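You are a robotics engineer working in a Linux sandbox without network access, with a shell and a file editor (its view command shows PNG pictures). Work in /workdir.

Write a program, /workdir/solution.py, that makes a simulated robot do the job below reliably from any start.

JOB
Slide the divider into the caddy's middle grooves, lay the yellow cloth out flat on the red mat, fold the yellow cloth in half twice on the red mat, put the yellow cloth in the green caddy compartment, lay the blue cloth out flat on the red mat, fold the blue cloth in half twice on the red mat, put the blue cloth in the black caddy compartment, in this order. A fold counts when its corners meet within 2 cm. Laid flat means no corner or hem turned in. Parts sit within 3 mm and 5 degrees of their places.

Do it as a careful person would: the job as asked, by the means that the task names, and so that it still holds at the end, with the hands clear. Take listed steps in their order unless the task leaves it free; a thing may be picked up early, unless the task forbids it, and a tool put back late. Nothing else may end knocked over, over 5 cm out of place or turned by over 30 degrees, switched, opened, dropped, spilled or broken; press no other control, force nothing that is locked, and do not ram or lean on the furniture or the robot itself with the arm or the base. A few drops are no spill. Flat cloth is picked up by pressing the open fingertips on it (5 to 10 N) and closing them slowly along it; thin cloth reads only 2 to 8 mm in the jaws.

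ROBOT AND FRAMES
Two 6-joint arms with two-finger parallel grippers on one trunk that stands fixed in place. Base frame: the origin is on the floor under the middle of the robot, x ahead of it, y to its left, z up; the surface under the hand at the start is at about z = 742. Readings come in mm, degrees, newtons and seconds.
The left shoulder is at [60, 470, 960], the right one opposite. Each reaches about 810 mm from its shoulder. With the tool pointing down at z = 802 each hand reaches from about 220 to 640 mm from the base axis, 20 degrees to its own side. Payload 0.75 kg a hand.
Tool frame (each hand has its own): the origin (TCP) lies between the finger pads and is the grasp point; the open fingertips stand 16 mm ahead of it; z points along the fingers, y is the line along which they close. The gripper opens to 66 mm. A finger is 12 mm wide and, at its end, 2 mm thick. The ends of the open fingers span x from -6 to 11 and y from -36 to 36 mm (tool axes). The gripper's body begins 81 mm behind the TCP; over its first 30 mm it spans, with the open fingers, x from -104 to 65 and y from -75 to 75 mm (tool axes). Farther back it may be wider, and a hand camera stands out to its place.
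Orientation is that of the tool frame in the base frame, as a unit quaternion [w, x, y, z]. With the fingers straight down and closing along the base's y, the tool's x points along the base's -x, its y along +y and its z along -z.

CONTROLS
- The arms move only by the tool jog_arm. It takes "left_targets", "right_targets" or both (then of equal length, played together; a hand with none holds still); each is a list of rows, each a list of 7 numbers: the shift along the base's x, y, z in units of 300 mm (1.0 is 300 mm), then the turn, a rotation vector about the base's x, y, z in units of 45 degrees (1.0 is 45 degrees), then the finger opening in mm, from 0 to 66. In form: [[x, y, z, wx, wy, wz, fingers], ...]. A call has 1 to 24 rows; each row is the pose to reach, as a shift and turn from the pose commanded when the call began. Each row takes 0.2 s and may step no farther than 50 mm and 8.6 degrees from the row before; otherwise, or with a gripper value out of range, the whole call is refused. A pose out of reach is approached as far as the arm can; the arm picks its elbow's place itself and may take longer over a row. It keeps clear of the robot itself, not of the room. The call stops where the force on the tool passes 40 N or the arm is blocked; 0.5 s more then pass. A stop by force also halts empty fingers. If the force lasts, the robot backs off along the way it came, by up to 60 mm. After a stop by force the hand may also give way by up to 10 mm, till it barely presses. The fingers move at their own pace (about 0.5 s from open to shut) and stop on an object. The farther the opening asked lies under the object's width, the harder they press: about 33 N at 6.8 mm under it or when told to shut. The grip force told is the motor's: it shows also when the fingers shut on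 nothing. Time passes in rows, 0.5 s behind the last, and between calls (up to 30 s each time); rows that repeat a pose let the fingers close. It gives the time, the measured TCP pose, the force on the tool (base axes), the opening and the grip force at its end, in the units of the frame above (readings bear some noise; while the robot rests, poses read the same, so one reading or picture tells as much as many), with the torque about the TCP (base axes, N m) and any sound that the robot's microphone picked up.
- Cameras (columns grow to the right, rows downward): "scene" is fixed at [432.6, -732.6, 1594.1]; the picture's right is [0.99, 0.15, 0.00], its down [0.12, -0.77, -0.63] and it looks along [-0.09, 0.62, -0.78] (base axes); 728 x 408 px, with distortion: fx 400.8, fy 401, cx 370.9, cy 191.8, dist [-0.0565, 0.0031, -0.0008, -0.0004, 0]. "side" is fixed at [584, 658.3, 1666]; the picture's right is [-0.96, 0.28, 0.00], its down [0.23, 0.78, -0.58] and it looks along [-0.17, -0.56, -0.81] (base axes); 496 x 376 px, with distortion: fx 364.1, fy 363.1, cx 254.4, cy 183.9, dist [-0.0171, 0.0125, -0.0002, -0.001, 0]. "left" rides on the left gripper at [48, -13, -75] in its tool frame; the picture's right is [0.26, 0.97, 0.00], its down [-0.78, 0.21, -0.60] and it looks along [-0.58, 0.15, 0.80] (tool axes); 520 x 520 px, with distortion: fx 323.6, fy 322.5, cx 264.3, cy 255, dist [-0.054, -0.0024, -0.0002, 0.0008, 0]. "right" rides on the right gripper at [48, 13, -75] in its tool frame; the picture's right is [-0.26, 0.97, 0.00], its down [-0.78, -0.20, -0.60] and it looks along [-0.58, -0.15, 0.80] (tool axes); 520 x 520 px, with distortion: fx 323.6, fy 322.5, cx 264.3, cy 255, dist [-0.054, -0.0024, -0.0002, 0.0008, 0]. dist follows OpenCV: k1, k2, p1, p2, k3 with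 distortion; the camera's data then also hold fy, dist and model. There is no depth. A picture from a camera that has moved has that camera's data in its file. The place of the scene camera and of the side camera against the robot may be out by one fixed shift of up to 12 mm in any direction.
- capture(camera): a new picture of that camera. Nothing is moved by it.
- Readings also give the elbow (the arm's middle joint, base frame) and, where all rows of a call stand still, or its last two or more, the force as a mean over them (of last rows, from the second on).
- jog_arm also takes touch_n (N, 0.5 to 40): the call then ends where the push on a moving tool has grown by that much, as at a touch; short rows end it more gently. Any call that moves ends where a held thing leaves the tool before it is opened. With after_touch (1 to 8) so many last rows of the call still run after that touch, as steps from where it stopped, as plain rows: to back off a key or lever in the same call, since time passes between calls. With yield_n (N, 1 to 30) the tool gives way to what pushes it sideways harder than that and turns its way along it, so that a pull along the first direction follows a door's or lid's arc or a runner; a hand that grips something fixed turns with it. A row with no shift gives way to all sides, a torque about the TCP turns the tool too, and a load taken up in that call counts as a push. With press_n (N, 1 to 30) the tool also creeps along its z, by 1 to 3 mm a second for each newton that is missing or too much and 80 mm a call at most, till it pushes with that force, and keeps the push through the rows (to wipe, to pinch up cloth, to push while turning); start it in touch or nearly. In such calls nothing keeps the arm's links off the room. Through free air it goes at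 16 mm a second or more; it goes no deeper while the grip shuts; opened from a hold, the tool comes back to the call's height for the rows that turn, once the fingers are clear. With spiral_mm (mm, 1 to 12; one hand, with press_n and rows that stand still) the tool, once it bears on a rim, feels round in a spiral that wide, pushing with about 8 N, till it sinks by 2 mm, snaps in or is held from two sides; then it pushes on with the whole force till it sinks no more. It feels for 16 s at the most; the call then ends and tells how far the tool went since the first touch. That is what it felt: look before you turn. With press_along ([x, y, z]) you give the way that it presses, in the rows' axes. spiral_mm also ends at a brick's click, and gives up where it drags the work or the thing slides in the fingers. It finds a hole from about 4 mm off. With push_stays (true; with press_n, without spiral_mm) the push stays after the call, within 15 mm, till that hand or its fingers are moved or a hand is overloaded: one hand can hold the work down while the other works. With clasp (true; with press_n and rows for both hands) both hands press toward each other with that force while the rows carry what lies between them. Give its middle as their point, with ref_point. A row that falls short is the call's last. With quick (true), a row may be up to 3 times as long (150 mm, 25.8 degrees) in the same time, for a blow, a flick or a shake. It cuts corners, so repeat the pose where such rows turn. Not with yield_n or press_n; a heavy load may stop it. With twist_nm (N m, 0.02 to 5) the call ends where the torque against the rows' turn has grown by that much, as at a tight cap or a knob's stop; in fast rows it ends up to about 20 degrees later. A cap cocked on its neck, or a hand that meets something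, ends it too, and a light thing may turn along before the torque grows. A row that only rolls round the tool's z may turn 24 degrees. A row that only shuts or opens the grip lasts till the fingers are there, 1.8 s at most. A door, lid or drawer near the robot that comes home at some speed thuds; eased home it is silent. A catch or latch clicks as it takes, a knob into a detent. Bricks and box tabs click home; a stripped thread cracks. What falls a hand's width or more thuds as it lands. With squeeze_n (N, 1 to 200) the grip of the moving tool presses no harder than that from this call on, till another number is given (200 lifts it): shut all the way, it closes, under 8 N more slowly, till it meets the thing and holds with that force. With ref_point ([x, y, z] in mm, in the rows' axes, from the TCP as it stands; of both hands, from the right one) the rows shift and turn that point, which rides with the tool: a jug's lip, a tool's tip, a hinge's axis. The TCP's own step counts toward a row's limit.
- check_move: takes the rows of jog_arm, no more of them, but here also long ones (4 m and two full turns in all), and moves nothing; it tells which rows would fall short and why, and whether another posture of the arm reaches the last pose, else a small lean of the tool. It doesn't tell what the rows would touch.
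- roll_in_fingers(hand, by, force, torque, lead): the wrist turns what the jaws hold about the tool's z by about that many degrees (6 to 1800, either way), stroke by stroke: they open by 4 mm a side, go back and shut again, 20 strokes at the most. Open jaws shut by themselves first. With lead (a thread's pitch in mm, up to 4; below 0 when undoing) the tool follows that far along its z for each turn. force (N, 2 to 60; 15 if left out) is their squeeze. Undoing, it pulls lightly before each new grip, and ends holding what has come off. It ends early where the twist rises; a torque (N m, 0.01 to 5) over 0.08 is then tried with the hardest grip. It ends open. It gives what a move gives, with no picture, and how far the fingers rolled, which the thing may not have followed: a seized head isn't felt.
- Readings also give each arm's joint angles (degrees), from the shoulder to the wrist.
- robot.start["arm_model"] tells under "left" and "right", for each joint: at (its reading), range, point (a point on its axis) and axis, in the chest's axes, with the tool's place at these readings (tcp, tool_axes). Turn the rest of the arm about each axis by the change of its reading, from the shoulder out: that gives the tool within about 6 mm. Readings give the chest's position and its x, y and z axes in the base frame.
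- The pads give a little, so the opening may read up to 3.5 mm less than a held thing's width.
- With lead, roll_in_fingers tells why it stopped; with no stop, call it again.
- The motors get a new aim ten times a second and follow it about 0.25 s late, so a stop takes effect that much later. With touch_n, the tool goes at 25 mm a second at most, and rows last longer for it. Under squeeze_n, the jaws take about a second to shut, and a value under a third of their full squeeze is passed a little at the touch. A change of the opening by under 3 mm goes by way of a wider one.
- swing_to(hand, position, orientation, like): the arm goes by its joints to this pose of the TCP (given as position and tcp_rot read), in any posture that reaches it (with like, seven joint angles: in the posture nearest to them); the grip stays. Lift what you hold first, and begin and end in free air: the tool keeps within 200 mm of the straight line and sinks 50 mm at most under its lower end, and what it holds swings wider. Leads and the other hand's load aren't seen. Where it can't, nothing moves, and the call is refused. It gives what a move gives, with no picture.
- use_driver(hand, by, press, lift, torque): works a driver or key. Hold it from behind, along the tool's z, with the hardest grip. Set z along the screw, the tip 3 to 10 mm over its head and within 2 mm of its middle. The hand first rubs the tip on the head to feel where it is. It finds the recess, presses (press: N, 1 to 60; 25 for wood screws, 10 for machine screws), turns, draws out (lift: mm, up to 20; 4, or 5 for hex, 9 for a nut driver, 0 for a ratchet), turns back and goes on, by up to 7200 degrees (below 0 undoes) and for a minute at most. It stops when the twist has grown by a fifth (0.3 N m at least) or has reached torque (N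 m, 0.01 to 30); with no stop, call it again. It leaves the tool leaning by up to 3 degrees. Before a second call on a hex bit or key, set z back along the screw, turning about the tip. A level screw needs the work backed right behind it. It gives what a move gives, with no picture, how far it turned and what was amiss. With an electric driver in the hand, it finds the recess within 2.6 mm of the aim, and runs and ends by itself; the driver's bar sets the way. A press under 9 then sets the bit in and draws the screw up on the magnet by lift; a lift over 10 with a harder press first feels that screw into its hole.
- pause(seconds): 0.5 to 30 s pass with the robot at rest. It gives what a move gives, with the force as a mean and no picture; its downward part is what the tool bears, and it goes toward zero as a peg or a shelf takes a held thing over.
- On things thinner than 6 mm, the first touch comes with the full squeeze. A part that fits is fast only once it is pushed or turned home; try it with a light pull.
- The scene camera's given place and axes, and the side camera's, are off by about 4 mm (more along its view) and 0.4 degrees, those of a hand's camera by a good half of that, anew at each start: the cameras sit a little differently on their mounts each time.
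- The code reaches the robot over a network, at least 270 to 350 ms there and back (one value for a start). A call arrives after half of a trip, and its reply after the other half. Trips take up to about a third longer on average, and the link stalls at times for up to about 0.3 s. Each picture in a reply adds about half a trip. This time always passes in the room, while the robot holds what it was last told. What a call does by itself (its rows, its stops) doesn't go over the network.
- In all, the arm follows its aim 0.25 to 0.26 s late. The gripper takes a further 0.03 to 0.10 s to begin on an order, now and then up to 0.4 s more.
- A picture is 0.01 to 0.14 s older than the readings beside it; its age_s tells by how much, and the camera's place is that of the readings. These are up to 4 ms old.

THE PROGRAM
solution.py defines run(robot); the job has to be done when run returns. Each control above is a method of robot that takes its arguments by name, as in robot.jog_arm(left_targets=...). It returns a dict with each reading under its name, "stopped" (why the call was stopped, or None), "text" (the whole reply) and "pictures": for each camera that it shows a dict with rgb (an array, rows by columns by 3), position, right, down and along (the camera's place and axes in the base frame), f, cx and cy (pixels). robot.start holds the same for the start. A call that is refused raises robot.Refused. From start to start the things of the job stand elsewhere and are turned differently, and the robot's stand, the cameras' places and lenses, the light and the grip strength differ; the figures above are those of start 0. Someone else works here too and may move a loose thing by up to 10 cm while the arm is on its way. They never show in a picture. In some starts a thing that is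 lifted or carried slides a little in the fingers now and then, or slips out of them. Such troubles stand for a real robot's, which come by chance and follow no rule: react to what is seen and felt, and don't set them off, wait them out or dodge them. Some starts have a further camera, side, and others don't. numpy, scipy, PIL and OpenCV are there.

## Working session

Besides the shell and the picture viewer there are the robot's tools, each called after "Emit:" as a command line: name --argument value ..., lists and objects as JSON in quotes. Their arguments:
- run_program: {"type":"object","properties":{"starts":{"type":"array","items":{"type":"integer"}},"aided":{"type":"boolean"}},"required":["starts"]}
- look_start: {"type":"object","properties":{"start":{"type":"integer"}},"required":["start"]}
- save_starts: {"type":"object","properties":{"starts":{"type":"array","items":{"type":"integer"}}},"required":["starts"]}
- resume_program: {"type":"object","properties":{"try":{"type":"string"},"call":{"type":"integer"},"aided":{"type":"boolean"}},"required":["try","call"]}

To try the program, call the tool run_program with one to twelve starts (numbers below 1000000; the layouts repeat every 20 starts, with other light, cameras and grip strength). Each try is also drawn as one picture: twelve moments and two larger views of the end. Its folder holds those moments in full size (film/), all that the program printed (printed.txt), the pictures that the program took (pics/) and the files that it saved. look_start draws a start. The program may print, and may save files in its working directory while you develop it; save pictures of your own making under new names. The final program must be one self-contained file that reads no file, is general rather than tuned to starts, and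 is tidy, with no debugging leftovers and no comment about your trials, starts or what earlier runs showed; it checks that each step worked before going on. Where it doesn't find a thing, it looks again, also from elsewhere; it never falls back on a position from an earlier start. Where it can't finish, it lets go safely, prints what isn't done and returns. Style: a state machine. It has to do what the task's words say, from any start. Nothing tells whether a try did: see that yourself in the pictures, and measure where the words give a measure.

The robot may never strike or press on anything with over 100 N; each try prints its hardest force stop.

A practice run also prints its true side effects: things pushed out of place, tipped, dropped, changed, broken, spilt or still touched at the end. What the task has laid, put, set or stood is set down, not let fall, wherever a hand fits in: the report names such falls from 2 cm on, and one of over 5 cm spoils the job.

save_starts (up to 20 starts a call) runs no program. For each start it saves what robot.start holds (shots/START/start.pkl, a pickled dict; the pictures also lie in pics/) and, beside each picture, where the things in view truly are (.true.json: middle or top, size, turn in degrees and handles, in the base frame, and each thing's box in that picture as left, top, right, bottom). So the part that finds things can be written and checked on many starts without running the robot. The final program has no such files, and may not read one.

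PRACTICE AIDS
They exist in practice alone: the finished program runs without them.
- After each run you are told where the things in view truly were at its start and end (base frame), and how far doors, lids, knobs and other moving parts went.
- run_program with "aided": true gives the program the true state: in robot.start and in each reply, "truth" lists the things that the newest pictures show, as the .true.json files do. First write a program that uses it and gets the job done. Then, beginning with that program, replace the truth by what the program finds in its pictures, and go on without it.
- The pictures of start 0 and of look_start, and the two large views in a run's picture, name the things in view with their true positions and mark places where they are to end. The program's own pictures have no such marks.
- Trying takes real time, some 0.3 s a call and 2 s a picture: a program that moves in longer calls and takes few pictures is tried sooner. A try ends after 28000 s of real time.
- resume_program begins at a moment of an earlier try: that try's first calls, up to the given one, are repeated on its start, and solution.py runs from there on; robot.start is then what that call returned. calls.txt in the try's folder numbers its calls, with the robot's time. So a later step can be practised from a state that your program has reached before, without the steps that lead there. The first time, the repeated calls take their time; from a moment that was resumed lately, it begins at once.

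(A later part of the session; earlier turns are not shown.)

```bash
cd /workdir; wc -l src/*.py; cat src/f_cloth_job.py
```

```text
   83 src/a_geometry.py
  231 src/b_view.py
  337 src/c_arm.py
  165 src/d1_cloth_sight.py
  136 src/d2_wood_sight.py
  206 src/e1_handling.py
   20 src/e2_machine.py
  191 src/e3_divider_job.py
  576 src/f_cloth_job.py
   59 src/g_job.py
 2004 total


# ---------------------------------------------------------------- the work on one cloth

PINCH_TRIES = ((0.3, 7), (1.3, 10), (-1.0, 10))


def lookout(rig, mat, hand, x=10, y=205, z=1025, yaw=127):
    """A pose high on the hand's own side of the mat, its camera looking inward."""
    side = SIDE[hand]
    return rig.arms[hand].leaning(at(mat.world([x, y * side]), z), mat.yaw - yaw * side, grip=OPEN)


class ClothJob(Machine):
    FIRST = "inspect"
    LIMITS = dict(inspect=70, search=5, fetch=5, take_any=16, draw_out=30, take_tail=44, take_neighbour=24, smooth=18,
                  unroll=18, pull=18, comb=24, turn_out=18, fold_once=8, check_once=8, bare_hem=14, take_hem=16, fold_twice=8,
                  check_twice=24, peel=8, take_packet=18, stow=6, check_stowed=4)
    PACKET = np.array([392.0, -42.0])
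    CORNER_CARE = ("comb", "comb", "turn_out", "comb", "turn_out", "comb", "turn_out", "comb")

    def __init__(self, rig, mat, caddy, colour, side):
        self.rig, self.mat, self.caddy, self.colour, self.side = rig, mat, caddy, colour, side
        self.views, self.chart = [], None
        self.missed = []
        self.holder, self.last, self.smoothed, self.slid, self.bared = None, None, 0, 0, 0
        self.cornered, self.drawn, self.crease, self.hem_pinch = False, 0, None, None
        self.tended = np.zeros(4, int)
        self.lies, self.two_layers = {}, 0.0
        self.lane = mat.origin[1] / 2

    @property
    def compartment(self):
        return self.caddy.world([self.side * Caddy.COMPARTMENT, 0])

    # -- looking

    def see(self, poses, fixed=False):
        for hand in poses:
            self.rig.untangle(hand)
        self.rig.move(poses)
        self.views = [self.rig.look(hand, self.mat) for hand in poses]
        self.views += [self.rig.look(camera) for camera in self.rig.fixed if fixed]
        self.chart = Chart(self.mat, self.colour, self.views)
        return self.chart.area > 3000

    def see_mat(self):
        return self.see({hand: lookout(self.rig, self.mat, hand) for hand in HANDS})

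    def see_packet(self):
        place = Frame(self.PACKET, self.mat.yaw)
        return self.see({hand: lookout(self.rig, place, hand, 0, 150, 930, 90) for hand in HANDS})

    def is_on_mat(self):
        return (np.abs(self.mat.local(self.chart.outline()[0])) < MAT_HALF + 3).all()

    def is_spread(self):
        """Whether the cloth lies flat on the mat, the tips of its corners apart."""
        quad = Quad(self.chart)
        return (self.is_on_mat() and quad.free > 0.85 and quad.sides.min() > CLOTH - 8
                and self.chart.area > 0.975 * CLOTH ** 2 and quad.missing.max() < 20 and quad.wavy < 8)

    def best_corner(self, hand, cost, reach=38):
        def total(corner):
            return corner.doubt + cost(corner) + 1.5 * sum(length(corner.tip - tip) < 25 for tip in self.missed)

        corners = [corner for corner in self.chart.corners(reach)
                   if corner_pinch(self.rig, hand, corner, corner.inward, OPEN, 0) is not None]
        return min(corners, key=total, default=None)

    def near_corners(self):
        """The two ends of the hem nearest to the robot, if the cloth lies mostly open."""
        if self.chart.area < 0.56 * CLOTH ** 2:
            return None
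        corners = self.chart.corners()
        ends = {hand: min(corners, key=lambda corner: length(corner.tip - spot) + 4 * corner.doubt)
                for hand, spot in zip(HANDS, Quad(self.chart).corners)}
        return ends if 200 < length(ends["left"].tip - ends["right"].tip) < CLOTH + 35 else None

    # -- taking hold

    def take(self, corners, closings, opening, turn_by, depth):
        """Pinch corners, aiming again from just above them. Gives whether all are held."""
        rig, hands = self.rig, list(corners)

        def aim(hand, attempt):
            corner = corners[hand]
            closing = closings[hand] if attempt < 2 else left_of(closings[hand]) + closings[hand]
            pose = corner_pinch(rig, hand, corner, closing, opening, turn_by, depth + 5 * attempt)
            if pose and length(pose.lean) > 8:
                return corner_pinch(rig, hand, corner, closing, opening, turn_by, depth + 5 * attempt + 4) or pose
            return pose

        def spaced(poses):
            return apart(rig, poses) if len(poses) > 1 else poses

        for attempt, (tilt, press) in enumerate(PINCH_TRIES):
            aims = {hand: aim(hand, attempt) for hand in corners}
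            if None in aims.values() or rig.move({hand: viewing(pose) for hand, pose in spaced(aims).items()}):
                break
            closer = Chart(self.mat, self.colour, self.views + [rig.look(hand, self.mat) for hand in corners])
            if closer.area < 3000:
                break
            for hand, corner in corners.items():
                again = min(closer.corners(corner.reach), default=corner,
                            key=lambda other: length(other.tip - corner.tip) + 4 * other.doubt)
                corners[hand] = again if length(again.tip - corner.tip) < (40 if attempt else 25) else corner
            if any(np.linalg.norm(closer.outline()[0] - corner.tip, axis=1).min() > 15 for corner in corners.values()):
                break
            aims = spaced({hand: aim(hand, attempt) or pose for hand, pose in aims.items()})
            self.lies.update({hand: heading(corner.inward) - aims[hand].yaw for hand, corner in corners.items()})
            if pinch(rig, {hand: tilted(pose, toward(rig.arms[hand].radial(pose.tip)), tilt)
                           for hand, pose in aims.items()}, press=press):
                self.missed = []
                return True
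            corners = {hand: corner for hand, corner in corners.items() if not rig.holds(hand)}
            unpinch(rig, dict.fromkeys(corners, np.zeros(2)), opening)
        self.missed += [corner.tip for corner in corners.values()]
        let_go(rig, [hand for hand in hands if rig.holds(hand)], opening)
        return False

    def take_along_hem(self, hand, corner, opening, turn_by, depth):
        longer = max(corner.runs, key=lambda end: length(end - corner.tip))
        return self.take({hand: corner}, {hand: unit(longer - corner.tip)}, opening, turn_by, depth)

    def start_again(self):
        let_go(self.rig, [hand for hand in HANDS if self.rig.arms[hand].grip == 0], OPEN, MAT_Z + 18)
        return "inspect"

    def held_gap(self):
        return length(self.rig.pose("left").tip - self.rig.pose("right").tip)

    # -- states

    def inspect(self):
        if not (self.see_mat() and self.is_on_mat()):
            self.views += [self.rig.look(camera) for camera in self.rig.fixed]
            rough = Chart(self.mat, self.colour, self.views)
            x, y = self.mat.local(rough.middle) if rough.area > 3000 else (30, 320)
            self.chart = rough
            if y > 150:
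                self.see({"left": lookout(self.rig, self.mat, "left", x - 20, y + 60, 1025, 90)}, fixed=True)
            if self.chart.area < 3000:
                return "search"
        last, self.last, share = self.last, None, self.chart.area / CLOTH ** 2
        if self.is_spread():
            worst = self.worst_corner()
            return "fold_once" if worst is None else self.CORNER_CARE[self.tended[worst]]
        if last == "smooth" and share > 0.7:
            return "unroll"
        if last in ("unroll", "corner") and share > 0.88:
            return "pull"
        if last == "pull" and share > 0.93 and self.slid < 2:
            return "unroll"
        return "smooth" if self.smoothed < 4 and self.near_corners() else "take_any"

    def search(self):
        """Look for the cloth farther off, on both sides."""
        rig = self.rig
        x, y = 90 * toward(135 * self.visits["search"]) + [0, 340]
        if self.see({"left": lookout(rig, self.mat, "left", x, y, 1060, 70)}, fixed=True):
            return "fetch"
        caddy, self.views = see_caddy(rig, self.mat, self.caddy, self.visits["search"] - 1)
        self.caddy = caddy or self.caddy
        self.chart = Chart(self.caddy, self.colour, self.views, Caddy.FLOOR + 3)
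        return "fetch" if self.chart.area > 3000 else "inspect"

    def fetch(self):
        """Pinch the cloth wherever there is room for the fingers, and bring it to the middle of the mat."""
        rig, chart = self.rig, self.chart
        spots = chart.mat.world(np.argwhere(chart.mask) + chart.LOW)
        local = np.abs(self.caddy.local(spots))
        room = np.minimum(np.abs((Caddy.HALF - local).min(axis=1)), np.where(local[:, 1] < 140, local[:, 0], 99))
        depth = ndimage.distance_transform_edt(chart.mask)[chart.mask]
        spot = spots[np.argmax(np.minimum(depth, 45) - 3 * np.maximum(45 - room, 0) - spots[:, 0] / 50)]
        hand = "left" if self.mat.local(spot)[1] > 0 else "right"
        pose = pinch_at(rig, hand, spot, toward(rig.arms[hand].radial(spot) + 90), PINCH + 8, z=Caddy.FLOOR + 4)
        if pose and not rig.move({hand: pose.but(by=120 * UP)}) and pinch(rig, {hand: pose}, press=9):
            far, near = self.mat.world([20, -SIDE[hand] * 20]), self.mat.world([-60, SIDE[hand] * 70])
            rig.move({hand: [Pose(at(xy, z), pose.yaw, grip=0) for xy, z in
                             ((spot, 1080), (far, 1080), (far, 950), (near, 790))]}, step=36)
        return self.start_again()

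    def take_any(self):
        """Take the corner that looks most like a true one, lying flat."""
        self.holder = "left" if self.mat.local(self.chart.middle)[1] > 30 else "right"

        points = self.chart.outline()[0]

        def cost(corner):
            """A point with the whole diagonal behind it is a true corner, whatever its shape."""
            sure = np.linalg.norm(points - corner.tip, axis=1).max() > 1.2 * CLOTH
            hem = min(max(length(end - corner.tip) for end in corner.runs), 100)
            return length(corner.tip - self.mat.origin) / 200 - hem / 100 - sure * (0.8 * corner.doubt + 1)

        corner = self.best_corner(self.holder, cost, 17)
        if corner is None:
            return "fetch"
        self.smoothed, self.drawn, self.cornered = 0, 0, False
        self.note = (self.mat.local(corner.tip).round().tolist(), round(corner.doubt, 1))
        turn_by = wrap(heading(np.subtract(*self.trail())) - heading(corner.inward))
        face_down = 180 * (abs(turn_by) > 163)
        if not self.take_along_hem(self.holder, corner, PINCH, wrap(turn_by + face_down), 12):
            return "inspect"
        self.lies[self.holder] += face_down
        return "draw_out"

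    def trail(self):
        """Where the holding hand begins and ends when it draws the cloth out."""
        side, y = SIDE[self.holder], 0.6 * self.mat.origin[1]
        return np.array([265, y - side * 170]), np.array([620, y + side * 130])

    def draw_out(self):
        """Let the cloth hang from one hand and draw it over the mat, so that a corner trails behind."""
        rig, hand, (start, end) = self.rig, self.holder, self.trail()
        now, radial = rig.pose(hand), rig.arms[hand].radial((start + end) / 2)
        yaw = heading(start - end) - self.lies[hand] + (0, 30, -30)[self.drawn % 3]
        yaw = radial + np.clip(wrap(yaw - radial), -140, 140)
        hang = 400 if self.cornered or self.drawn % 2 == 0 else 300
        here = now.tip[:2]
        way = [Pose(at(here, 980), now.yaw, grip=0), Pose(at((here + start) / 2, 1215), yaw, grip=0),
               Pose(at(start, 1215), yaw, grip=0)]
        fall = [Pose(at(start + share * (end - start), MAT_Z + height), yaw, grip=0)
                for share, height in ((0.1, hang + 18), (0.75, 0.6 * hang), (1, 108))]
        self.drawn += 1
        ways = {hand: way, OTHER[hand]: rig.way_aside(OTHER[hand])[1:] if rig.pose(OTHER[hand]).tip[2] > 880 else
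                rig.way_aside(OTHER[hand])}
        if rig.move(ways):
            return self.start_again()
        if self.visits["draw_out"] > 1:
            shake(rig, hand)
        rig.pause(3.5)
        return self.start_again() if rig.move({hand: fall}, step=32) or not rig.holds(hand) else "take_tail"

    def tail(self):
        """The point of the cloth that lies farthest from the holding hand, and the way to it."""
        points, anchor = self.chart.outline()[0], self.rig.pose(self.holder).tip[:2]
        end = points[np.linalg.norm(points - anchor, axis=1).argmax()]
        return end, end - anchor

    def take_tail(self):
        """Take the trailing corner if it lies flat. Held by two opposite corners, the cloth is laid as a triangle."""
        rig, hand, anchor = self.rig, OTHER[self.holder], self.rig.pose(self.holder).tip[:2]
        spot = np.array([0.62, 0.38]) @ self.trail()

        def cost(corner):
            return (length(self.tail()[1]) - length(corner.tip - anchor)) / 15

        for distance in (350, 300):
            if not self.see({hand: rig.arms[hand].aiming(at(spot, MAT_Z), -SIDE[hand] * 130, 8, distance)}, fixed=True):
                return self.start_again()
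            spot = self.tail()[0]
            if self.views[0].inside(self.views[0].project(at(spot, MAT_Z)), 45).all():
                break
        corner, farthest = self.best_corner(hand, cost), length(self.tail()[1])
        self.note = corner and (round(corner.doubt, 1), round(cost(corner), 1), round(farthest))
        bearable = 4.5 if farthest > 328 else 0.7 + 0.6 * self.drawn
        if corner is None or corner.doubt + cost(corner) > bearable or len(self.missed) > 1:
            self.missed = []
            return "draw_out" if self.drawn < 4 else self.start_again()
        nearer = min(corner.edges, key=lambda edge: edge[0])
        if not self.take({hand: corner}, {hand: nearer}, PINCH, -SIDE[hand] * 100, 14):
            return "take_tail"
        opposite = farthest > (270 if self.cornered else 290)
        if opposite and not lay(rig, np.array([282, self.mat.origin[1] + 20]), 90, self.held_gap() + 10, 205, 320):
            return self.start_again()
        let_go(rig, [self.holder], OPEN, MAT_Z + (4 if opposite else 20))
        self.holder, self.cornered, self.drawn = hand, True, 0
        return "take_neighbour" if opposite else "draw_out"

    def take_neighbour(self):
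        """Take the trailing tip, which is a corner next to the held one, and lay the cloth open."""
        hand, anchor = OTHER[self.holder], self.rig.pose(self.holder).tip[:2]
        if not self.see({hand: lookout(self.rig, self.mat, hand, 30, 130, 1010, 110)}, fixed=True):
            return self.start_again()

        def outer_hem(corner):
            return max(corner.runs, key=lambda end: unit(end - corner.tip) @ unit(corner.tip - anchor)) - corner.tip
< truncated lines 291-307 >
...CLOTH - 24)
        lay(self.rig, np.array([598, self.lane]), 90, span, 255, -345)
        self.smoothed = 0
        return self.start_again()

    def smooth(self):
        """Lift the cloth by its near hem and draw it flat."""
        corners = self.near_corners()
        hem = corners["left"].tip - corners["right"].tip
        self.smoothed += 1
        if not self.take(corners, dict.fromkeys(HANDS, left_of(unit(hem))), PINCH, wrap(90 - heading(hem)), 10):
            return "inspect"
        if not lay(self.rig, np.array([284, self.lane]), 90, self.held_gap() + 6, 240, 330):
            return self.start_again()
        let_go(self.rig, HANDS, PINCH + 12)
        self.last, self.slid, self.tended = "smooth", 0, np.zeros(4, int)
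        return "inspect"

    def shortfall(self):
        """By how much the cloth is shorter than it should be from its near hem to its far one."""
        quad = Quad(self.chart)
        lines = np.linspace(quad.corners[0], quad.corners[1], 31)[1:-1]
        steps = np.arange(-40, 360)[:, None] * unit(quad.middles[2] - quad.middles[0])
        return CLOTH - min(self.chart.covers(start + steps).sum() for start in lines[1:-1])

    def slide_by_side(self, side, distance):
        """Slide the cloth by two of its corners, outward over the side between them, squaring it up on the way."""
        shape = Folded(self.chart)
        outward, tips = -shape.inwards[side], shape.tips[[side, side + 1]]
        along, ahead = left_of(outward), tips[:, 0] * np.sign(outward[0])
        astray = self.lane - (tips + distance * outward)[:, 1].mean()
        aside = np.clip(astray - np.clip(astray, -12, 12), -0.4 * distance, 0.4 * distance)
        poses, shifts = {}, {}
        for hand in HANDS:
            k = np.argmax(SIDE[hand] * tips[:, 1])
            inside = along * (1 - 2 * k)
            shifts[hand] = (distance + np.clip(ahead.max() - ahead[k] - 15, 0, 45)) * outward - 8 * inside + [0, aside]
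            poses[hand] = wiping(self.rig, hand, tips[k] + 22 * inside - 15 * outward, shifts[hand])
        sweep(self.rig, poses, shifts)

    def unroll(self):
        """Slide the cloth away from its tucked hem, which clings to the mat and rolls out."""
        room = 640 - self.chart.outline()[0][:, 0].max()
        self.slide_by_side(2, max(min(2 * self.shortfall() + 10, room), 20))
        self.last, self.slid = "unroll", self.slid + 1
        return "inspect"

    def pull(self):
        """Slide the cloth back, which draws the last wrinkles out."""
        reaches = self.chart.outline()[0][:, 0]
        wanted = max(2 * self.shortfall() + 10, reaches.max() - self.mat.origin[0] - MAT_HALF[0] + 30)
        self.slide_by_side(0, max(min(wanted, reaches.min() - 265), 20))
        self.last = "pull"
        return "inspect"

    def worst_corner(self):
        """The number of the spread cloth's corner that most needs turning out, or None."""
        excess = Quad(self.chart).missing - np.select([self.tended == 0, self.tended < len(self.CORNER_CARE)], [6.5, 8.5], 99)
        return int(excess.argmax()) if excess.max() > 0 else None

    def tend_corner(self):
        """The hand for the worst corner, the place where its tip belongs, the way inward, and how much is missing."""
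        quad, worst = Quad(self.chart), self.worst_corner()
        self.last = "corner"
        self.tended[worst] += 1
        self.note = worst, quad.missing.round().tolist()
        corner = quad.corners[worst]
        return "right" if worst in (1, 2) else "left", corner, unit(self.chart.middle - corner), quad.missing[worst]

    def comb(self):
        """Lay down a corner that curls up: skim outward over it, and press on its tip."""
        rig, (hand, corner, inward, _) = self.rig, self.tend_corner()
        pose = pinch_at(rig, hand, corner + 5 * inward, inward, 3.0)
        if pose and touch_down(rig, {hand: pose}, {hand: 3 * inward}, (30, 15, 6, 0)):
            rig.jog({hand: [rig.read(hand)] * 12}, press_n=8, press_along=DOWN)
        lift_off(rig, [hand])
        return "inspect"

    def turn_out(self):
        """Free a corner that is folded under or over: roll it inward, then draw its tip back out."""
        rig, (hand, corner, inward, missing) = self.rig, self.tend_corner()
        pose = wiping(rig, hand, corner + (missing + 6) * inward, 28 * inward)
        sweep(rig, {hand: pose}, {hand: 28 * inward})
        if pose and self.see({hand: viewing(pose).but(grip=OPEN)}):
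            points = self.chart.outline()[0]
            front = points[points @ inward < (points @ inward).min() + 3]
            spot = front.mean(axis=0) + max(np.ptp(front @ left_of(inward)) / 2 - 8, 4) * inward
            shift = corner - 12 * inward - spot
            sweep(rig, {hand: wiping(rig, hand, spot, shift)}, {hand: shift}, rest=8)
        return "inspect"

    def look_closer(self, poses):
        """Look from just above some pinches. Gives whether the cloth still lies as before."""
        rig = self.rig
        if rig.move({hand: [pose.but(by=at((0, SIDE[hand] * max(0, 130 - SIDE[hand] * pose.tip[1]) * (len(poses) - 1)), 150)),
                            pose.but(by=100 * UP)] for hand, pose in poses.items()}):
            return False
        views = [rig.look(hand, self.mat) for hand in poses]
        stayed = not Chart(self.mat, self.colour, views).has_left(self.chart)
        self.views += views
        self.chart = Chart(self.mat, self.colour, self.views)
        return stayed and self.chart.area > 3000

    def pinch_surely(self, poses, nudge=(0, 0)):
        """Pinch, and pinch again a little farther on with a hand that has missed. Gives whether all hold."""
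        rig = self.rig
        for attempt, (tilt, press) in enumerate(PINCH_TRIES):
            pinch(rig, {hand: tilted(pose.but(by=attempt * at(nudge, 0)), toward(rig.arms[hand].radial(pose.tip)), tilt)
                        for hand, pose in poses.items()}, press=press)
            poses = {hand: pose for hand, pose in poses.items() if not (rig.holds(hand) and rig.opening(hand) < 7)}
            if not poses:
                return True
            unpinch(rig, dict.fromkeys(poses, np.zeros(2)), PINCH)
        return False

    def fold_once(self):
        """Lift the cloth by the ends of its middle line, and lay the hanging halves down together."""
        rig = self.rig

        def aim():
            _, right, _, left = Quad(self.chart).middles
            inward = unit(left - right)
            poses = {hand: line_pinch(rig, hand, end + 1.5 * left_of(inward) - 12 * SIDE[hand] * inward, -SIDE[hand] * inward)
                     for hand, end in zip(HANDS, (left, right))}
            return None if None in poses.values() else poses

        poses = aim()
        if poses is None:
            self.last = "unroll"
            return "pull"
        if not (self.look_closer(poses) and self.pinch_surely(aim() or poses)
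                and lay(rig, np.array([430, 80]), 0, self.held_gap() + 18, 124, 185, 20)):
            return self.start_again()
        let_go(rig, HANDS, 22, MAT_Z + 11, (0, 14))
        self.bared = 0
        return "check_once"

    def check_once(self):
        if not self.see_mat():
            return "inspect"
        shape = Folded(self.chart)
        self.note = [Folded(Chart(self.mat, self.colour, [view])).sides[::2].round().tolist() for view in self.views]
        if shape.sides[::2].max() > 200 or shape.sides[1::2].min() < 250:
            return "inspect"
        met = shape.sides[::2].max() < 160 and 280 < shape.sides[1] < CLOTH + 15 and self.chart.area < 46800
        return "bare_hem" if met else "peel"

    def hem(self):
        """The middle of the halved cloth's open side, and the way from there to the middle of its crease."""
        _, hem, _, crease = Folded(self.chart).middles
        return hem, unit(crease - hem)

    def bare_hem(self):
        """Slide the middle of the upper hem back a little, so that the lower one can be pinched."""
        hem, inward = self.hem()
        self.crease = Folded(self.chart).middles[3] + V['shift'] * left_of(inward)
        pose = line_pinch(self.rig, "right", hem + V['shift'] * left_of(inward) + (22 + 8 * self.bared) * inward, inward)
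        sweep(self.rig, {"right": pose and pose.but(grip=PINCH)}, {"right": (18 if self.bared else 22) * inward})
        self.bared += 1
        return "take_hem"

    def take_hem(self):
        """Pinch the lower hem and lift it a little, to see that no cloth stays on the mat under it."""
        rig, before = self.rig, self.hem()[0]

        def aim():
            hem, inward = self.hem()
            return line_pinch(rig, "right", hem - 1.5 * inward + V['shift'] * left_of(inward), inward)

        pose = aim()
        if pose is None or not self.look_closer({"right": pose}):
            return "check_once"
        pose, (hem, inward) = aim() or pose, self.hem()
        self.note = [round((hem - before) @ inward, 1)]
        if (hem - before) @ inward > 9 and self.bared < 3:
            return "bare_hem"
        if self.pinch_surely({"right": pose}, 2 * inward):
            now = self.hem_pinch = rig.pose("right")
            for _ in range(2):
                rig.move({"right": now.but(lean=29 * inward).with_tip_at(at(now.tip[:2] + 8 * inward, MAT_Z + 36))}, step=15)
            under = hem + np.moveaxis(np.mgrid[6:30, -10:10], 0, -1) @ [inward, left_of(inward)]
            seen = rig.look("right").colours_at(np.dstack([under, np.full(under.shape[:2], MAT_Z)]))
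            left = ((seen.bright > 12) & ~seen.is_shaded_mat()).sum() / max((seen.bright > 12).sum(), 1)
            self.note += round(left, 2), (seen.bright > 12).sum(), rig.opening("right")
            if rig.holds("right") and left < 0.25:
                return "fold_twice"
        return self.put_hem_back()

    def put_hem_back(self):
        if self.rig.arms["right"].grip == 0:
            self.rig.move({"right": self.hem_pinch}, step=15)
            unpinch(self.rig, {"right": np.zeros(2)}, PINCH)
        return "check_once" if self.bared < 3 else "peel"

    def fold_twice(self):
        """Lift the halved cloth by its crease too, and lay it down as before."""
        rig, held = self.rig, self.rig.pose("right")
        inward = unit(held.tip[:2] - self.crease)

        def aim():
            points = self.chart.outline()[0]
            edge = points[np.linalg.norm(points - self.crease, axis=1).argmin()]
            spot = self.crease + ((edge - self.crease) @ inward + 6) * inward
            pose = line_pinch(rig, "left", spot, inward, camera_inside=True)
            return pose and {"left": apart(rig, {"left": pose, "right": held}, ["left"])["left"]}

        poses = aim()
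        if poses is None or rig.move({"left": [poses["left"].but(by=at(-away * inward, height))
                                               for away, height in ((120, 140), (34, 100))]}):
            return self.put_hem_back()
        self.chart = Chart(self.mat, self.colour, [rig.look("left", self.mat)])
        if not self.pinch_surely(self.chart.area > 300 and aim() or poses, 3 * inward):
            return self.put_hem_back()
        self.two_layers = rig.opening("right")
        if not lay(rig, self.PACKET + [74, 0], 90, np.clip(self.held_gap() + 20, 148, 160), 124, -220, 10, 1):
            return self.start_again()
        let_go(rig, HANDS, 22, MAT_Z + 12, (14, 0))
        return "check_twice"

    def check_twice(self):
        if not self.see_packet():
            return "inspect"
        return "take_packet" if Folded(self.chart).sides.max() < 162 and self.chart.area < 24000 else "peel"

    def peel(self):
        """Take a badly folded cloth by its top corner, to open it again."""
        if not self.see_mat():
            return "inspect"
        spot = Folded(self.chart).tips[1]
        corner = self.best_corner("right", lambda corner: length(corner.tip - spot) / 15)
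        if corner is None or not self.take({"right": corner}, {"right": toward(0)}, PINCH, 0, 22):
            return "inspect"
        self.holder, self.cornered, self.drawn, self.smoothed = "right", True, 0, 0
        return "draw_out"

    def take_packet(self):
        """Pinch all four layers at the middle of the last crease."""
        rig, shape = self.rig, Folded(self.chart)
        rig.park("left")
        if not V.get('skip'): self.caddy = see_caddy(rig, self.mat, self.caddy)[0] or self.caddy
        edge, inward = shape.middles[2], shape.inwards[2]
        pose = edge_pinch(rig, "right", edge, inward, V['bite'], V['tilt'], wrap(90 - heading(inward)))
        if pose is None or rig.move({"right": viewing(pose)}):
            return "peel"
        if Chart(self.mat, self.colour, [rig.look("right", self.mat)]).has_left(self.chart):
            return "check_twice"
        self.lies["right"] = heading(inward) - pose.yaw
        if pinch(rig, {"right": pose}, {"right": inward * (pose.grip / 2 + 4)}, V['press']):
            self.note = V['bite'], V['tilt'], V['press'], V['keep'], rig.opening("right"), self.two_layers
            if rig.opening("right") > 1.45 + self.two_layers / 2:
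                return "stow"
        let_go(rig, ["right"], PINCH, MAT_Z + 8, -20 * inward)
        return "check_twice"

    def stow(self):
        """Let the packet hang, and lay it into the compartment over the near wall."""
        rig, now, way = self.rig, self.rig.pose("right"), toward(-90 + wrap(self.caddy.yaw, 180))
        inward = toward(now.yaw + self.lies["right"])
        turn_by = wrap(heading(way) - heading(-inward))
        roll = V['keep'] * (now.lean @ left_of(inward))

        def station(along, height, tilt=0):
            tip = at(self.compartment + along * way, Caddy.FLOOR + height)
            return Pose(tip, now.yaw + turn_by, -tilt * way - roll * left_of(way), 0).with_tip_at(tip)

        rise = [now.but(lean=roll * left_of(inward)).with_tip_at(now.tip + at(inward * shift, height)) for shift, height in ((25, 90), (50, 190))]
        stopped = rig.move({"right": rise + [station(-120, 190)]}, step=34) or rig.move({"right": station(-120, 175)}, rest=2)
        if rig.holds("right") and not stopped:
            rig.move({"right": [station(-120, 145), station(-65, 122), station(0, 60, 10), station(40, 24, 20),
                                station(56, 14, 20)]}, step=22)
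        let_go(rig, ["right"], 26, Caddy.FLOOR + 12 if rig.holds("right") else np.inf, 8 * way)
        return "check_stowed"

    def check_stowed(self):
        rig = self.rig
        rig.move({"right": rig.pose("right").but(by=60 * UP, grip=OPEN)})
        rig.move({"right": rig.arms["right"].aiming(at(self.compartment - [0, 25], Caddy.FLOOR), 90, -2, 380)})
        self.views = [rig.look("right")]
        self.chart = Chart(self.caddy, self.colour, self.views, Caddy.FLOOR + 4)
        if self.chart.area < 3000:
            return "inspect"
        return "done" if Folded(self.chart).sides.max() < 175 and self.chart.area > 17000 else "fetch"
```

```bash
cd /workdir; cat src/e1_handling.py src/e2_machine.py src/g_job.py; cat dev/e24.py
```

```text
# ---------------------------------------------------------------- pinching and laying cloth

CLOTH = 296.0
PINCH = 48.0
DOWN = [0, 0, -1]


def pinch_at(rig, hand, xy, closing, opening, turn_by=0.0, z=MAT_Z):
    """The pose for a pinch there that leaves the wrist room to turn by so much, or None."""
    arm = rig.arms[hand]
    liked = arm.radial(xy) - np.clip(turn_by / 2, -70, 70)
    off = wrap(heading(closing) + 90 - liked, 180)
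    for yaw in (liked + off, liked + off - math.copysign(180, off)):
        pose = arm.leaning(at(xy, z + 1), yaw, level=True, grip=opening)
        if pose and arm.within_turn(xy, yaw) == yaw and (
                not rig.holds(OTHER[hand]) or rig.clearance({hand: pose}) > 5):
            return pose
    return None


def tilted(pose, way, degrees):
    """The pose with the fingertip on that side lower than the other."""
    closing = unit(pose.matrix[:2, 1])
    return pose.but(lean=pose.lean - degrees * closing * np.sign(closing @ way)).with_tip_at(pose.tip)


def edge_pinch(rig, hand, edge, inward, bite, tilt, turn_by=0.0):
    """A pinch with one fingertip on the mat, which takes all the layers at an edge, or None."""
    opening = bite + 13
    pose = pinch_at(rig, hand, edge + inward * (bite - opening / 2), inward, opening, turn_by)
    if pose is None:
        return None
    arm, pose = rig.arms[hand], tilted(pose, -inward, tilt)
    way = left_of(inward) * np.sign(left_of(inward) @ toward(arm.radial(edge)))
    return pose.but(lean=pose.lean + (arm.least_lean(arm.read_of(pose), way, 20) or 0) * way).with_tip_at(pose.tip)


def corner_pinch(rig, hand, corner, closing, opening, turn_by, depth=12.0):
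    """A pinch so deep inside a corner, along a hem or the diagonal, as near to a direction as the arm can do it."""
    angle = math.radians(np.clip(corner.angle, 20, 170))
    choices = [(corner.tip + corner.inward * depth * min(1 / math.sin(angle / 2), 2.0), corner.inward)]
    for k, hem in enumerate(corner.edges):
        inside = left_of(hem) * (1 - 2 * k)
        choices.append((corner.tip + depth * inside + hem * (depth + np.clip(depth / math.tan(angle), 0, 18)), hem))
    poses = (pinch_at(rig, hand, outer + way * opening / 2, way, opening, turn_by)
             for outer, way in sorted(choices, key=lambda choice: -abs(choice[1] @ closing)))
    return next((pose for pose in poses if pose is not None), None)


def viewing(pose):
    """The pose drawn back so that its camera sees the place of the pinch."""
    return pose.but(by=pose.matrix @ [25, 0, -115])


def apart(rig, poses, free=HANDS):
    """Two hands' poses, the free ones leaning about their level fingertips until the grippers are clear of each other."""
    for lean in range(0, 32, 2):
        leaning = dict(poses)
        for hand in free:
            pose, way = poses[hand], toward(poses[hand].yaw)
            way = way * np.sign(way @ (poses[OTHER[hand]].tip - pose.tip)[:2])
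            leaning[hand] = pose.but(lean=pose.lean + lean * way).with_tip_at(pose.tip)
        if rig.clearance(leaning) > 18:
            break
    return leaning


def line_pinch(rig, hand, spot, inward, camera_inside=False):
    """A pinch across a line at one of its ends, or None."""
    arm, tip = rig.arms[hand], at(spot, MAT_Z + 1)
    pose = Pose(tip, heading(inward) + 180 * camera_inside, grip=PINCH).with_tip_at(tip)
    lean = arm.least_lean(arm.read_of(pose), inward, 38)
    if lean is None:
        return None
    return pose.but(lean=(lean + min(lean, 2)) * inward).with_tip_at(tip + at(inward, 0.3) * min(lean, 5))


def touch_down(rig, poses, slopes=None, heights=(38, 19, 0)):
    """Glide the fingertips onto the cloth. No joint turns back on the way, so each stretch makes up for the last one's lag."""
    outs = {hand: toward(rig.arms[hand].radial(pose.tip)) for hand, pose in poses.items()}
    slopes = slopes or {hand: 0.3 * (out + SIDE[hand] * left_of(out)) for hand, out in outs.items()}
    for height in heights:
        ways = {hand: [pose.but(by=at(height * slopes[hand], height))] for hand, pose in poses.items()}
        if height == heights[0]:
            ways = {hand: [way[0].but(by=at(22 * unit(slopes[hand]), 52))] + way for hand, way in ways.items()}
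        if rig.move(ways, step=30 if height == heights[0] else 7):
            return False
        if any(length((rig.pose(hand).tip - way[-1].tip)[:2]) > 20 for hand, way in ways.items()):
            return False
    return True


def lift_off(rig, hands, height=70):
    rig.move({hand: rig.pose(hand).but(by=height * UP) for hand in hands})


def pressed_lag(rig, hand, shift):
    """By how much pressing fingertips stay behind in a shift: only the turn of the whole arm lags."""
    sideways = toward(rig.arms[hand].radial(rig.pose(hand).position) + 90)
    return 14 * sideways * np.clip(sideways @ shift / 6, -1, 1)


def wiping(rig, hand, spot, shift):
    """The pose of shut fingertips at a spot, from which they can slide by a shift, or None."""
    outermost = max(spot, spot + shift, key=lambda xy: length(xy - rig.arms[hand].shoulder[:2]))
    pose = rig.arms[hand].leaning(at(outermost, MAT_Z + 1), -SIDE[hand] * 60, grip=3.0)
    return pose and pose.with_tip_at(at(spot, MAT_Z + 1))


def sweep(rig, poses, shifts, rest=3):
    """Press the fingertips on the cloth and slide them, which takes its top layer along."""
    if None in poses.values():
        return
    if touch_down(rig, poses):
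        count = max(math.ceil(max(map(length, shifts.values())) / 9), 4)
        steps = [(0, 0)] * rest + [(k / count, min(k / 2, 1)) for k in range(1, count + 1)] + [(1, 1), (1, 0.3)]
        rig.jog({hand: [rig.read(hand).but(by=at(share * shift + lead * pressed_lag(rig, hand, shift), 0))
                        for share, lead in steps] for hand, shift in shifts.items()}, press_n=4, press_along=DOWN)
    lift_off(rig, poses)


V = dict(bite=36, tilt=5, press=7, keep=0, shift=0)


def pinch(rig, poses, shifts=None, press=7):
    """Press the open fingertips on the cloth and close them, shifting meanwhile. Gives whether all hold it."""
    if not touch_down(rig, poses):
        return False
    rows = {}
    for hand, pose in poses.items():
        shift = (shifts or {}).get(hand, np.zeros(2))
        lag = pressed_lag(rig, hand, shift)
        rows[hand] = [rig.read(hand).but(grip=pose.grip * (1 - share), by=at(share * shift + min(3 * share, 1) * lag, 0))
                      for share in np.r_[np.zeros(6), np.arange(1, 7) / 6, 1, 1]]
    rig.jog(rows, press_n=press, press_along=DOWN, squeeze_n=40)
    if any(rig.opening(hand) > 7 for hand in poses):
        rig.jog({hand: [rig.read(hand)] * 2 for hand in poses}, press_n=7, press_along=DOWN)
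    for _ in range(2):
        slack = [hand for hand in poses if rig.opening(hand) > (5 if rig.squeeze(hand) > 15 else 0.6)]
        if slack:
            rig.jog({hand: [rig.read(hand).but(grip=grip) for grip in (rig.opening(hand) + 1.5, 0, 0)] for hand in slack})
    return all(map(rig.holds, poses))


def unpinch(rig, shifts, opening):
    """Open the fingers while they press and slide, which draws the pinched ridge flat, and lift them."""
    shares = (0, 0, 0.2, 0.4, 0.6, 0.8, 1, 1)
    rig.jog({hand: [rig.read(hand).but(grip=opening * share, by=at(shift * share, 0)) for share in shares]
             for hand, shift in shifts.items()}, press_n=6, press_along=DOWN)
    lift_off(rig, shifts, 50)


def lay(rig, end, chord, span, hang, travel, tilt=0.0, tilt_out=0.0):
    """Let the cloth hang between both hands, and lay it down by drawing it along to an end.

    The line from the right hand to the left turns to the heading chord. A travel above zero goes
    to the left of that line. The hem lands on a gentle slope, so that it trails. Gives whether
    both hands still hold.
    """
    now = {hand: rig.pose(hand) for hand in HANDS}
    line = (now["left"].tip - now["right"].tip)[:2]
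    middle = now["right"].tip[:2] + line / 2
    turn_by = wrap(chord - heading(line))
    path = travel * toward(chord + 90)
    start = end - path

    def poses(spot, height, turned, gap, tilted):
        pair = {}
        for hand, arm in rig.arms.items():
            tip = at(spot + SIDE[hand] * toward(heading(line) + turned * turn_by) * gap / 2, MAT_Z + height)
            back = tilted * tilt * unit(path) * (1 if path @ toward(arm.radial(tip)) < 0 else tilt_out)
            pair[hand] = Pose(tip, arm.within_turn(tip, now[hand].yaw + turned * turn_by), -back, 0).with_tip_at(tip)
        return apart(rig, pair)

    rise = [(middle, 100, 0.1, np.clip(length(line), span - 25, span) - 6, 0), ((middle + start) / 2, hang + 60, 0.7, span - 8, 0),
            (start, hang + 35, 1, span - 6, 0)]
    landed = 1 - (hang - 50) / abs(travel)
    fall = [(start + share * path, height, 1, span - 4, share) for share, height in ((landed, hang - 40), (1, 7 + hang / 30))]
    for stations, step, rest in ((rise, 40, 2), (fall, 20 + hang / 18, 0)):
        pairs = [poses(*station) for station in stations]
        stopped = rig.move({hand: [pair[hand] for pair in pairs] for hand in HANDS}, step, rest)
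        if stopped or not all(map(rig.holds, HANDS)):
            return False
    return True


def shake(rig, hand):
    """Shake the folds out of a hanging cloth."""
    now = rig.read(hand)
    rig.jog({hand: [now.but(by=height * UP) for height in (80, 80, -40, 80, 80, -40, 80, 80, -40, 80, 0, 0)]}, quick=True)


def let_go(rig, hands, opening, z=MAT_Z + 4, away=(0.0, 0.0)):
    """Bring the fingertips down to a height, open them, and draw them out of the cloth."""
    ways = {}
    for hand in hands:
        now = rig.pose(hand)
        upright = now.but(lean=(0, 0)) if now.tip[2] > z + 60 and rig.clearance({}) > 90 else now
        down = upright.with_tip_at(at(now.tip, min(z, now.tip[2])))
        opened = down.but(grip=opening)
        ways[hand] = [down, opened, opened, opened.but(by=at(away, 0) - 20 * down.matrix[:, 2]),
                      opened.but(by=at(away, 30) - 45 * down.matrix[:, 2])]
    if ways and rig.move(ways, step=36):
        rig.jog({hand: [rig.read(hand).but(grip=opening, by=height * UP) for height in (0, 0, 0, 25, 50)] for hand in hands})


# ---------------------------------------------------------------- state machines

class Machine:
    """States are methods that give the name of the next state; each may be entered only so often."""

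    FIRST = None
    LIMITS = {}

    def work(self):
        """Gives whether the machine came to its goal."""
        self.visits = dict.fromkeys(self.LIMITS, 0)
        state = self.FIRST
        while state != "done":
            self.visits[state] += 1
            if self.visits[state] > self.LIMITS[state]:
                return False
            state = getattr(self, state)()
        return True


# ---------------------------------------------------------------- the whole job

class Job(Machine):
    FIRST = "find_mat"
    LIMITS = dict(find_mat=5, set_divider=1, stow_yellow=1, stow_blue=1, give_up=0)
    STEPS = dict(set_divider="sliding the divider into the caddy's middle grooves",
                 stow_yellow="laying out, folding and stowing the yellow cloth",
                 stow_blue="laying out, folding and stowing the blue cloth")

    def __init__(self, rig):
        self.rig = rig
        self.mat = self.caddy = self.green_side = None
        self.to_do = dict(self.STEPS)

    def after(self, state, worked):
        if not worked:
            return "give_up"
        del self.to_do[state]
        return next(iter(self.to_do), "done")

    def find_mat(self):
        rig, attempt = self.rig, self.visits["find_mat"] - 1
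        if attempt:
            rig.move({hand: Pose([380, side * (640 - 120 * attempt), 1060], -side * (45 + 15 * attempt))
                      for hand, side in SIDE.items()})
        mats = [find_mat(rig.picture(camera)) for camera in (HANDS if attempt > 1 else rig.fixed)]
        mats = [mat for mat in mats if mat]
        if not mats:
            return "find_mat"
        self.mat = Frame(np.mean([mat.origin for mat in mats], axis=0), np.mean([mat.yaw for mat in mats]))
        rig.calibrate(self.mat)
        return "set_divider"

    def set_divider(self):
        job = DividerJob(self.rig, self.mat)
        worked = job.work()
        self.caddy, self.green_side = job.caddy, job.green_side
        return self.after("set_divider", worked)

    def stow_yellow(self):
        return self.after("stow_yellow", ClothJob(self.rig, self.mat, self.caddy, "yellow", self.green_side).work())

    def stow_blue(self):
        return self.after("stow_blue", ClothJob(self.rig, self.mat, self.caddy, "blue", -self.green_side).work())


def run(robot):
    rig = Rig(robot)
    job = Job(rig)
    try:
        job.work()
    except robot.Refused as refusal:
        print("A move was refused:", refusal)
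    let_go(rig, [hand for hand in HANDS if rig.arms[hand].grip == 0], OPEN)
    for hand in HANDS:
        rig.park(hand)
    print("Not done: " + "; ".join(job.to_do.values()) if job.to_do else "The job is done.")
def closeups(job, spot, z, views, tag):
    rig = job.rig
    for yaw, tilt, dist in views:
        if not rig.move({'right': rig.arms['right'].aiming(at(spot, z), yaw, tilt, dist)}):
            snap(rig, ['right'], 'closeup %s %.0f %.0f %.0f' % (tag, spot[0], spot[1], z))
_check = ClothJob.check_twice
N = [0]
def check_twice(self):
    out = _check(self)
    if self.chart.area > 3000: closeups(self, Folded(self.chart).tips[1], 747, [(45, 40, 165)], 'twice')
    k = K // 2 + N[0]
    V.update(dict(zip(('bite', 'tilt', 'press'), [(36, 5, 7), (36, 2.5, 5), (27, 4, 3)][k % 3])), keep=(K // 2) % 2, skip=N[0] < 2 or K % 2)
    if N[0] >= 3 and K % 2: return 'peel'
    if out == 'peel' and N[0] and self.chart.area < 25000 and Folded(self.chart).sides.max() < 175: return 'take_packet'
    return out
ClothJob.check_twice = check_twice
_stow = ClothJob.stow
def stow(self):
    N[0] += 1
    if not V['skip']: return _stow(self)
    STATE[0] = '%s:relay%d' % (self.colour[0], N[0])
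    rig = self.rig; now = rig.pose('right'); inward = toward(now.yaw + self.lies['right']); roll = V['keep'] * (now.lean @ left_of(inward))
    def st(x, h, tilt=0):
        tip = at(self.PACKET + [x, 0], MAT_Z + h); return Pose(tip, 180 - self.lies['right'], (-tilt, -roll), 0).with_tip_at(tip)
    rig.move({'right': [st(40, 90), st(0, 190), st(-135, 175)]}, step=34, rest=3)
    rig.move({'right': [st(-135, 145), st(0, 70, 5), st(50, 24, 10), st(66, 14, 10)]}, step=22)
    let_go(rig, ['right'], 26, MAT_Z + 12, (8, 0))
    return 'check_twice'
ClothJob.stow = stow
_stowed = ClothJob.check_stowed
def check_stowed(self):
    out = _stowed(self)
    if self.chart.area > 3000: closeups(self, Folded(self.chart).tips[0], 752, [(-30, 5, 200)], 'stowed')
    return 'done' if out == 'fetch' else out
ClothJob.check_stowed = check_stowed
_fold = ClothJob.fold_once
def fold_once(self):
    V.update(shift=[0, 3][K // 3 % 2])
    if self.visits['peel']: return 'done'
    return _fold(self)
ClothJob.fold_once = fold_once
_pinch = pinch
def pinch(rig, poses, shifts=None, press=7):
    out = _pinch(rig, poses, shifts, press)
    say('PINCH', STATE[0], out, [(h, rig.opening(h), rig.squeeze(h), (rig.pose(h).tip - poses[h].tip).round(1).tolist()) for h in poses])
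    if re.search('twice|packet', STATE[0]): snap(rig, list(poses), 'shut')
    return out
def experiment(robot):
    global CLOCK, K; CLOCK = 690; K = start_number(robot) % 12
    Job.STEPS = {k: Job.STEPS[k] for k in ('set_divider', 'stow_blue' if K >= 6 else 'stow_yellow')}
    _run(robot)
ClothJob.LIMITS['peel'] = 1
```

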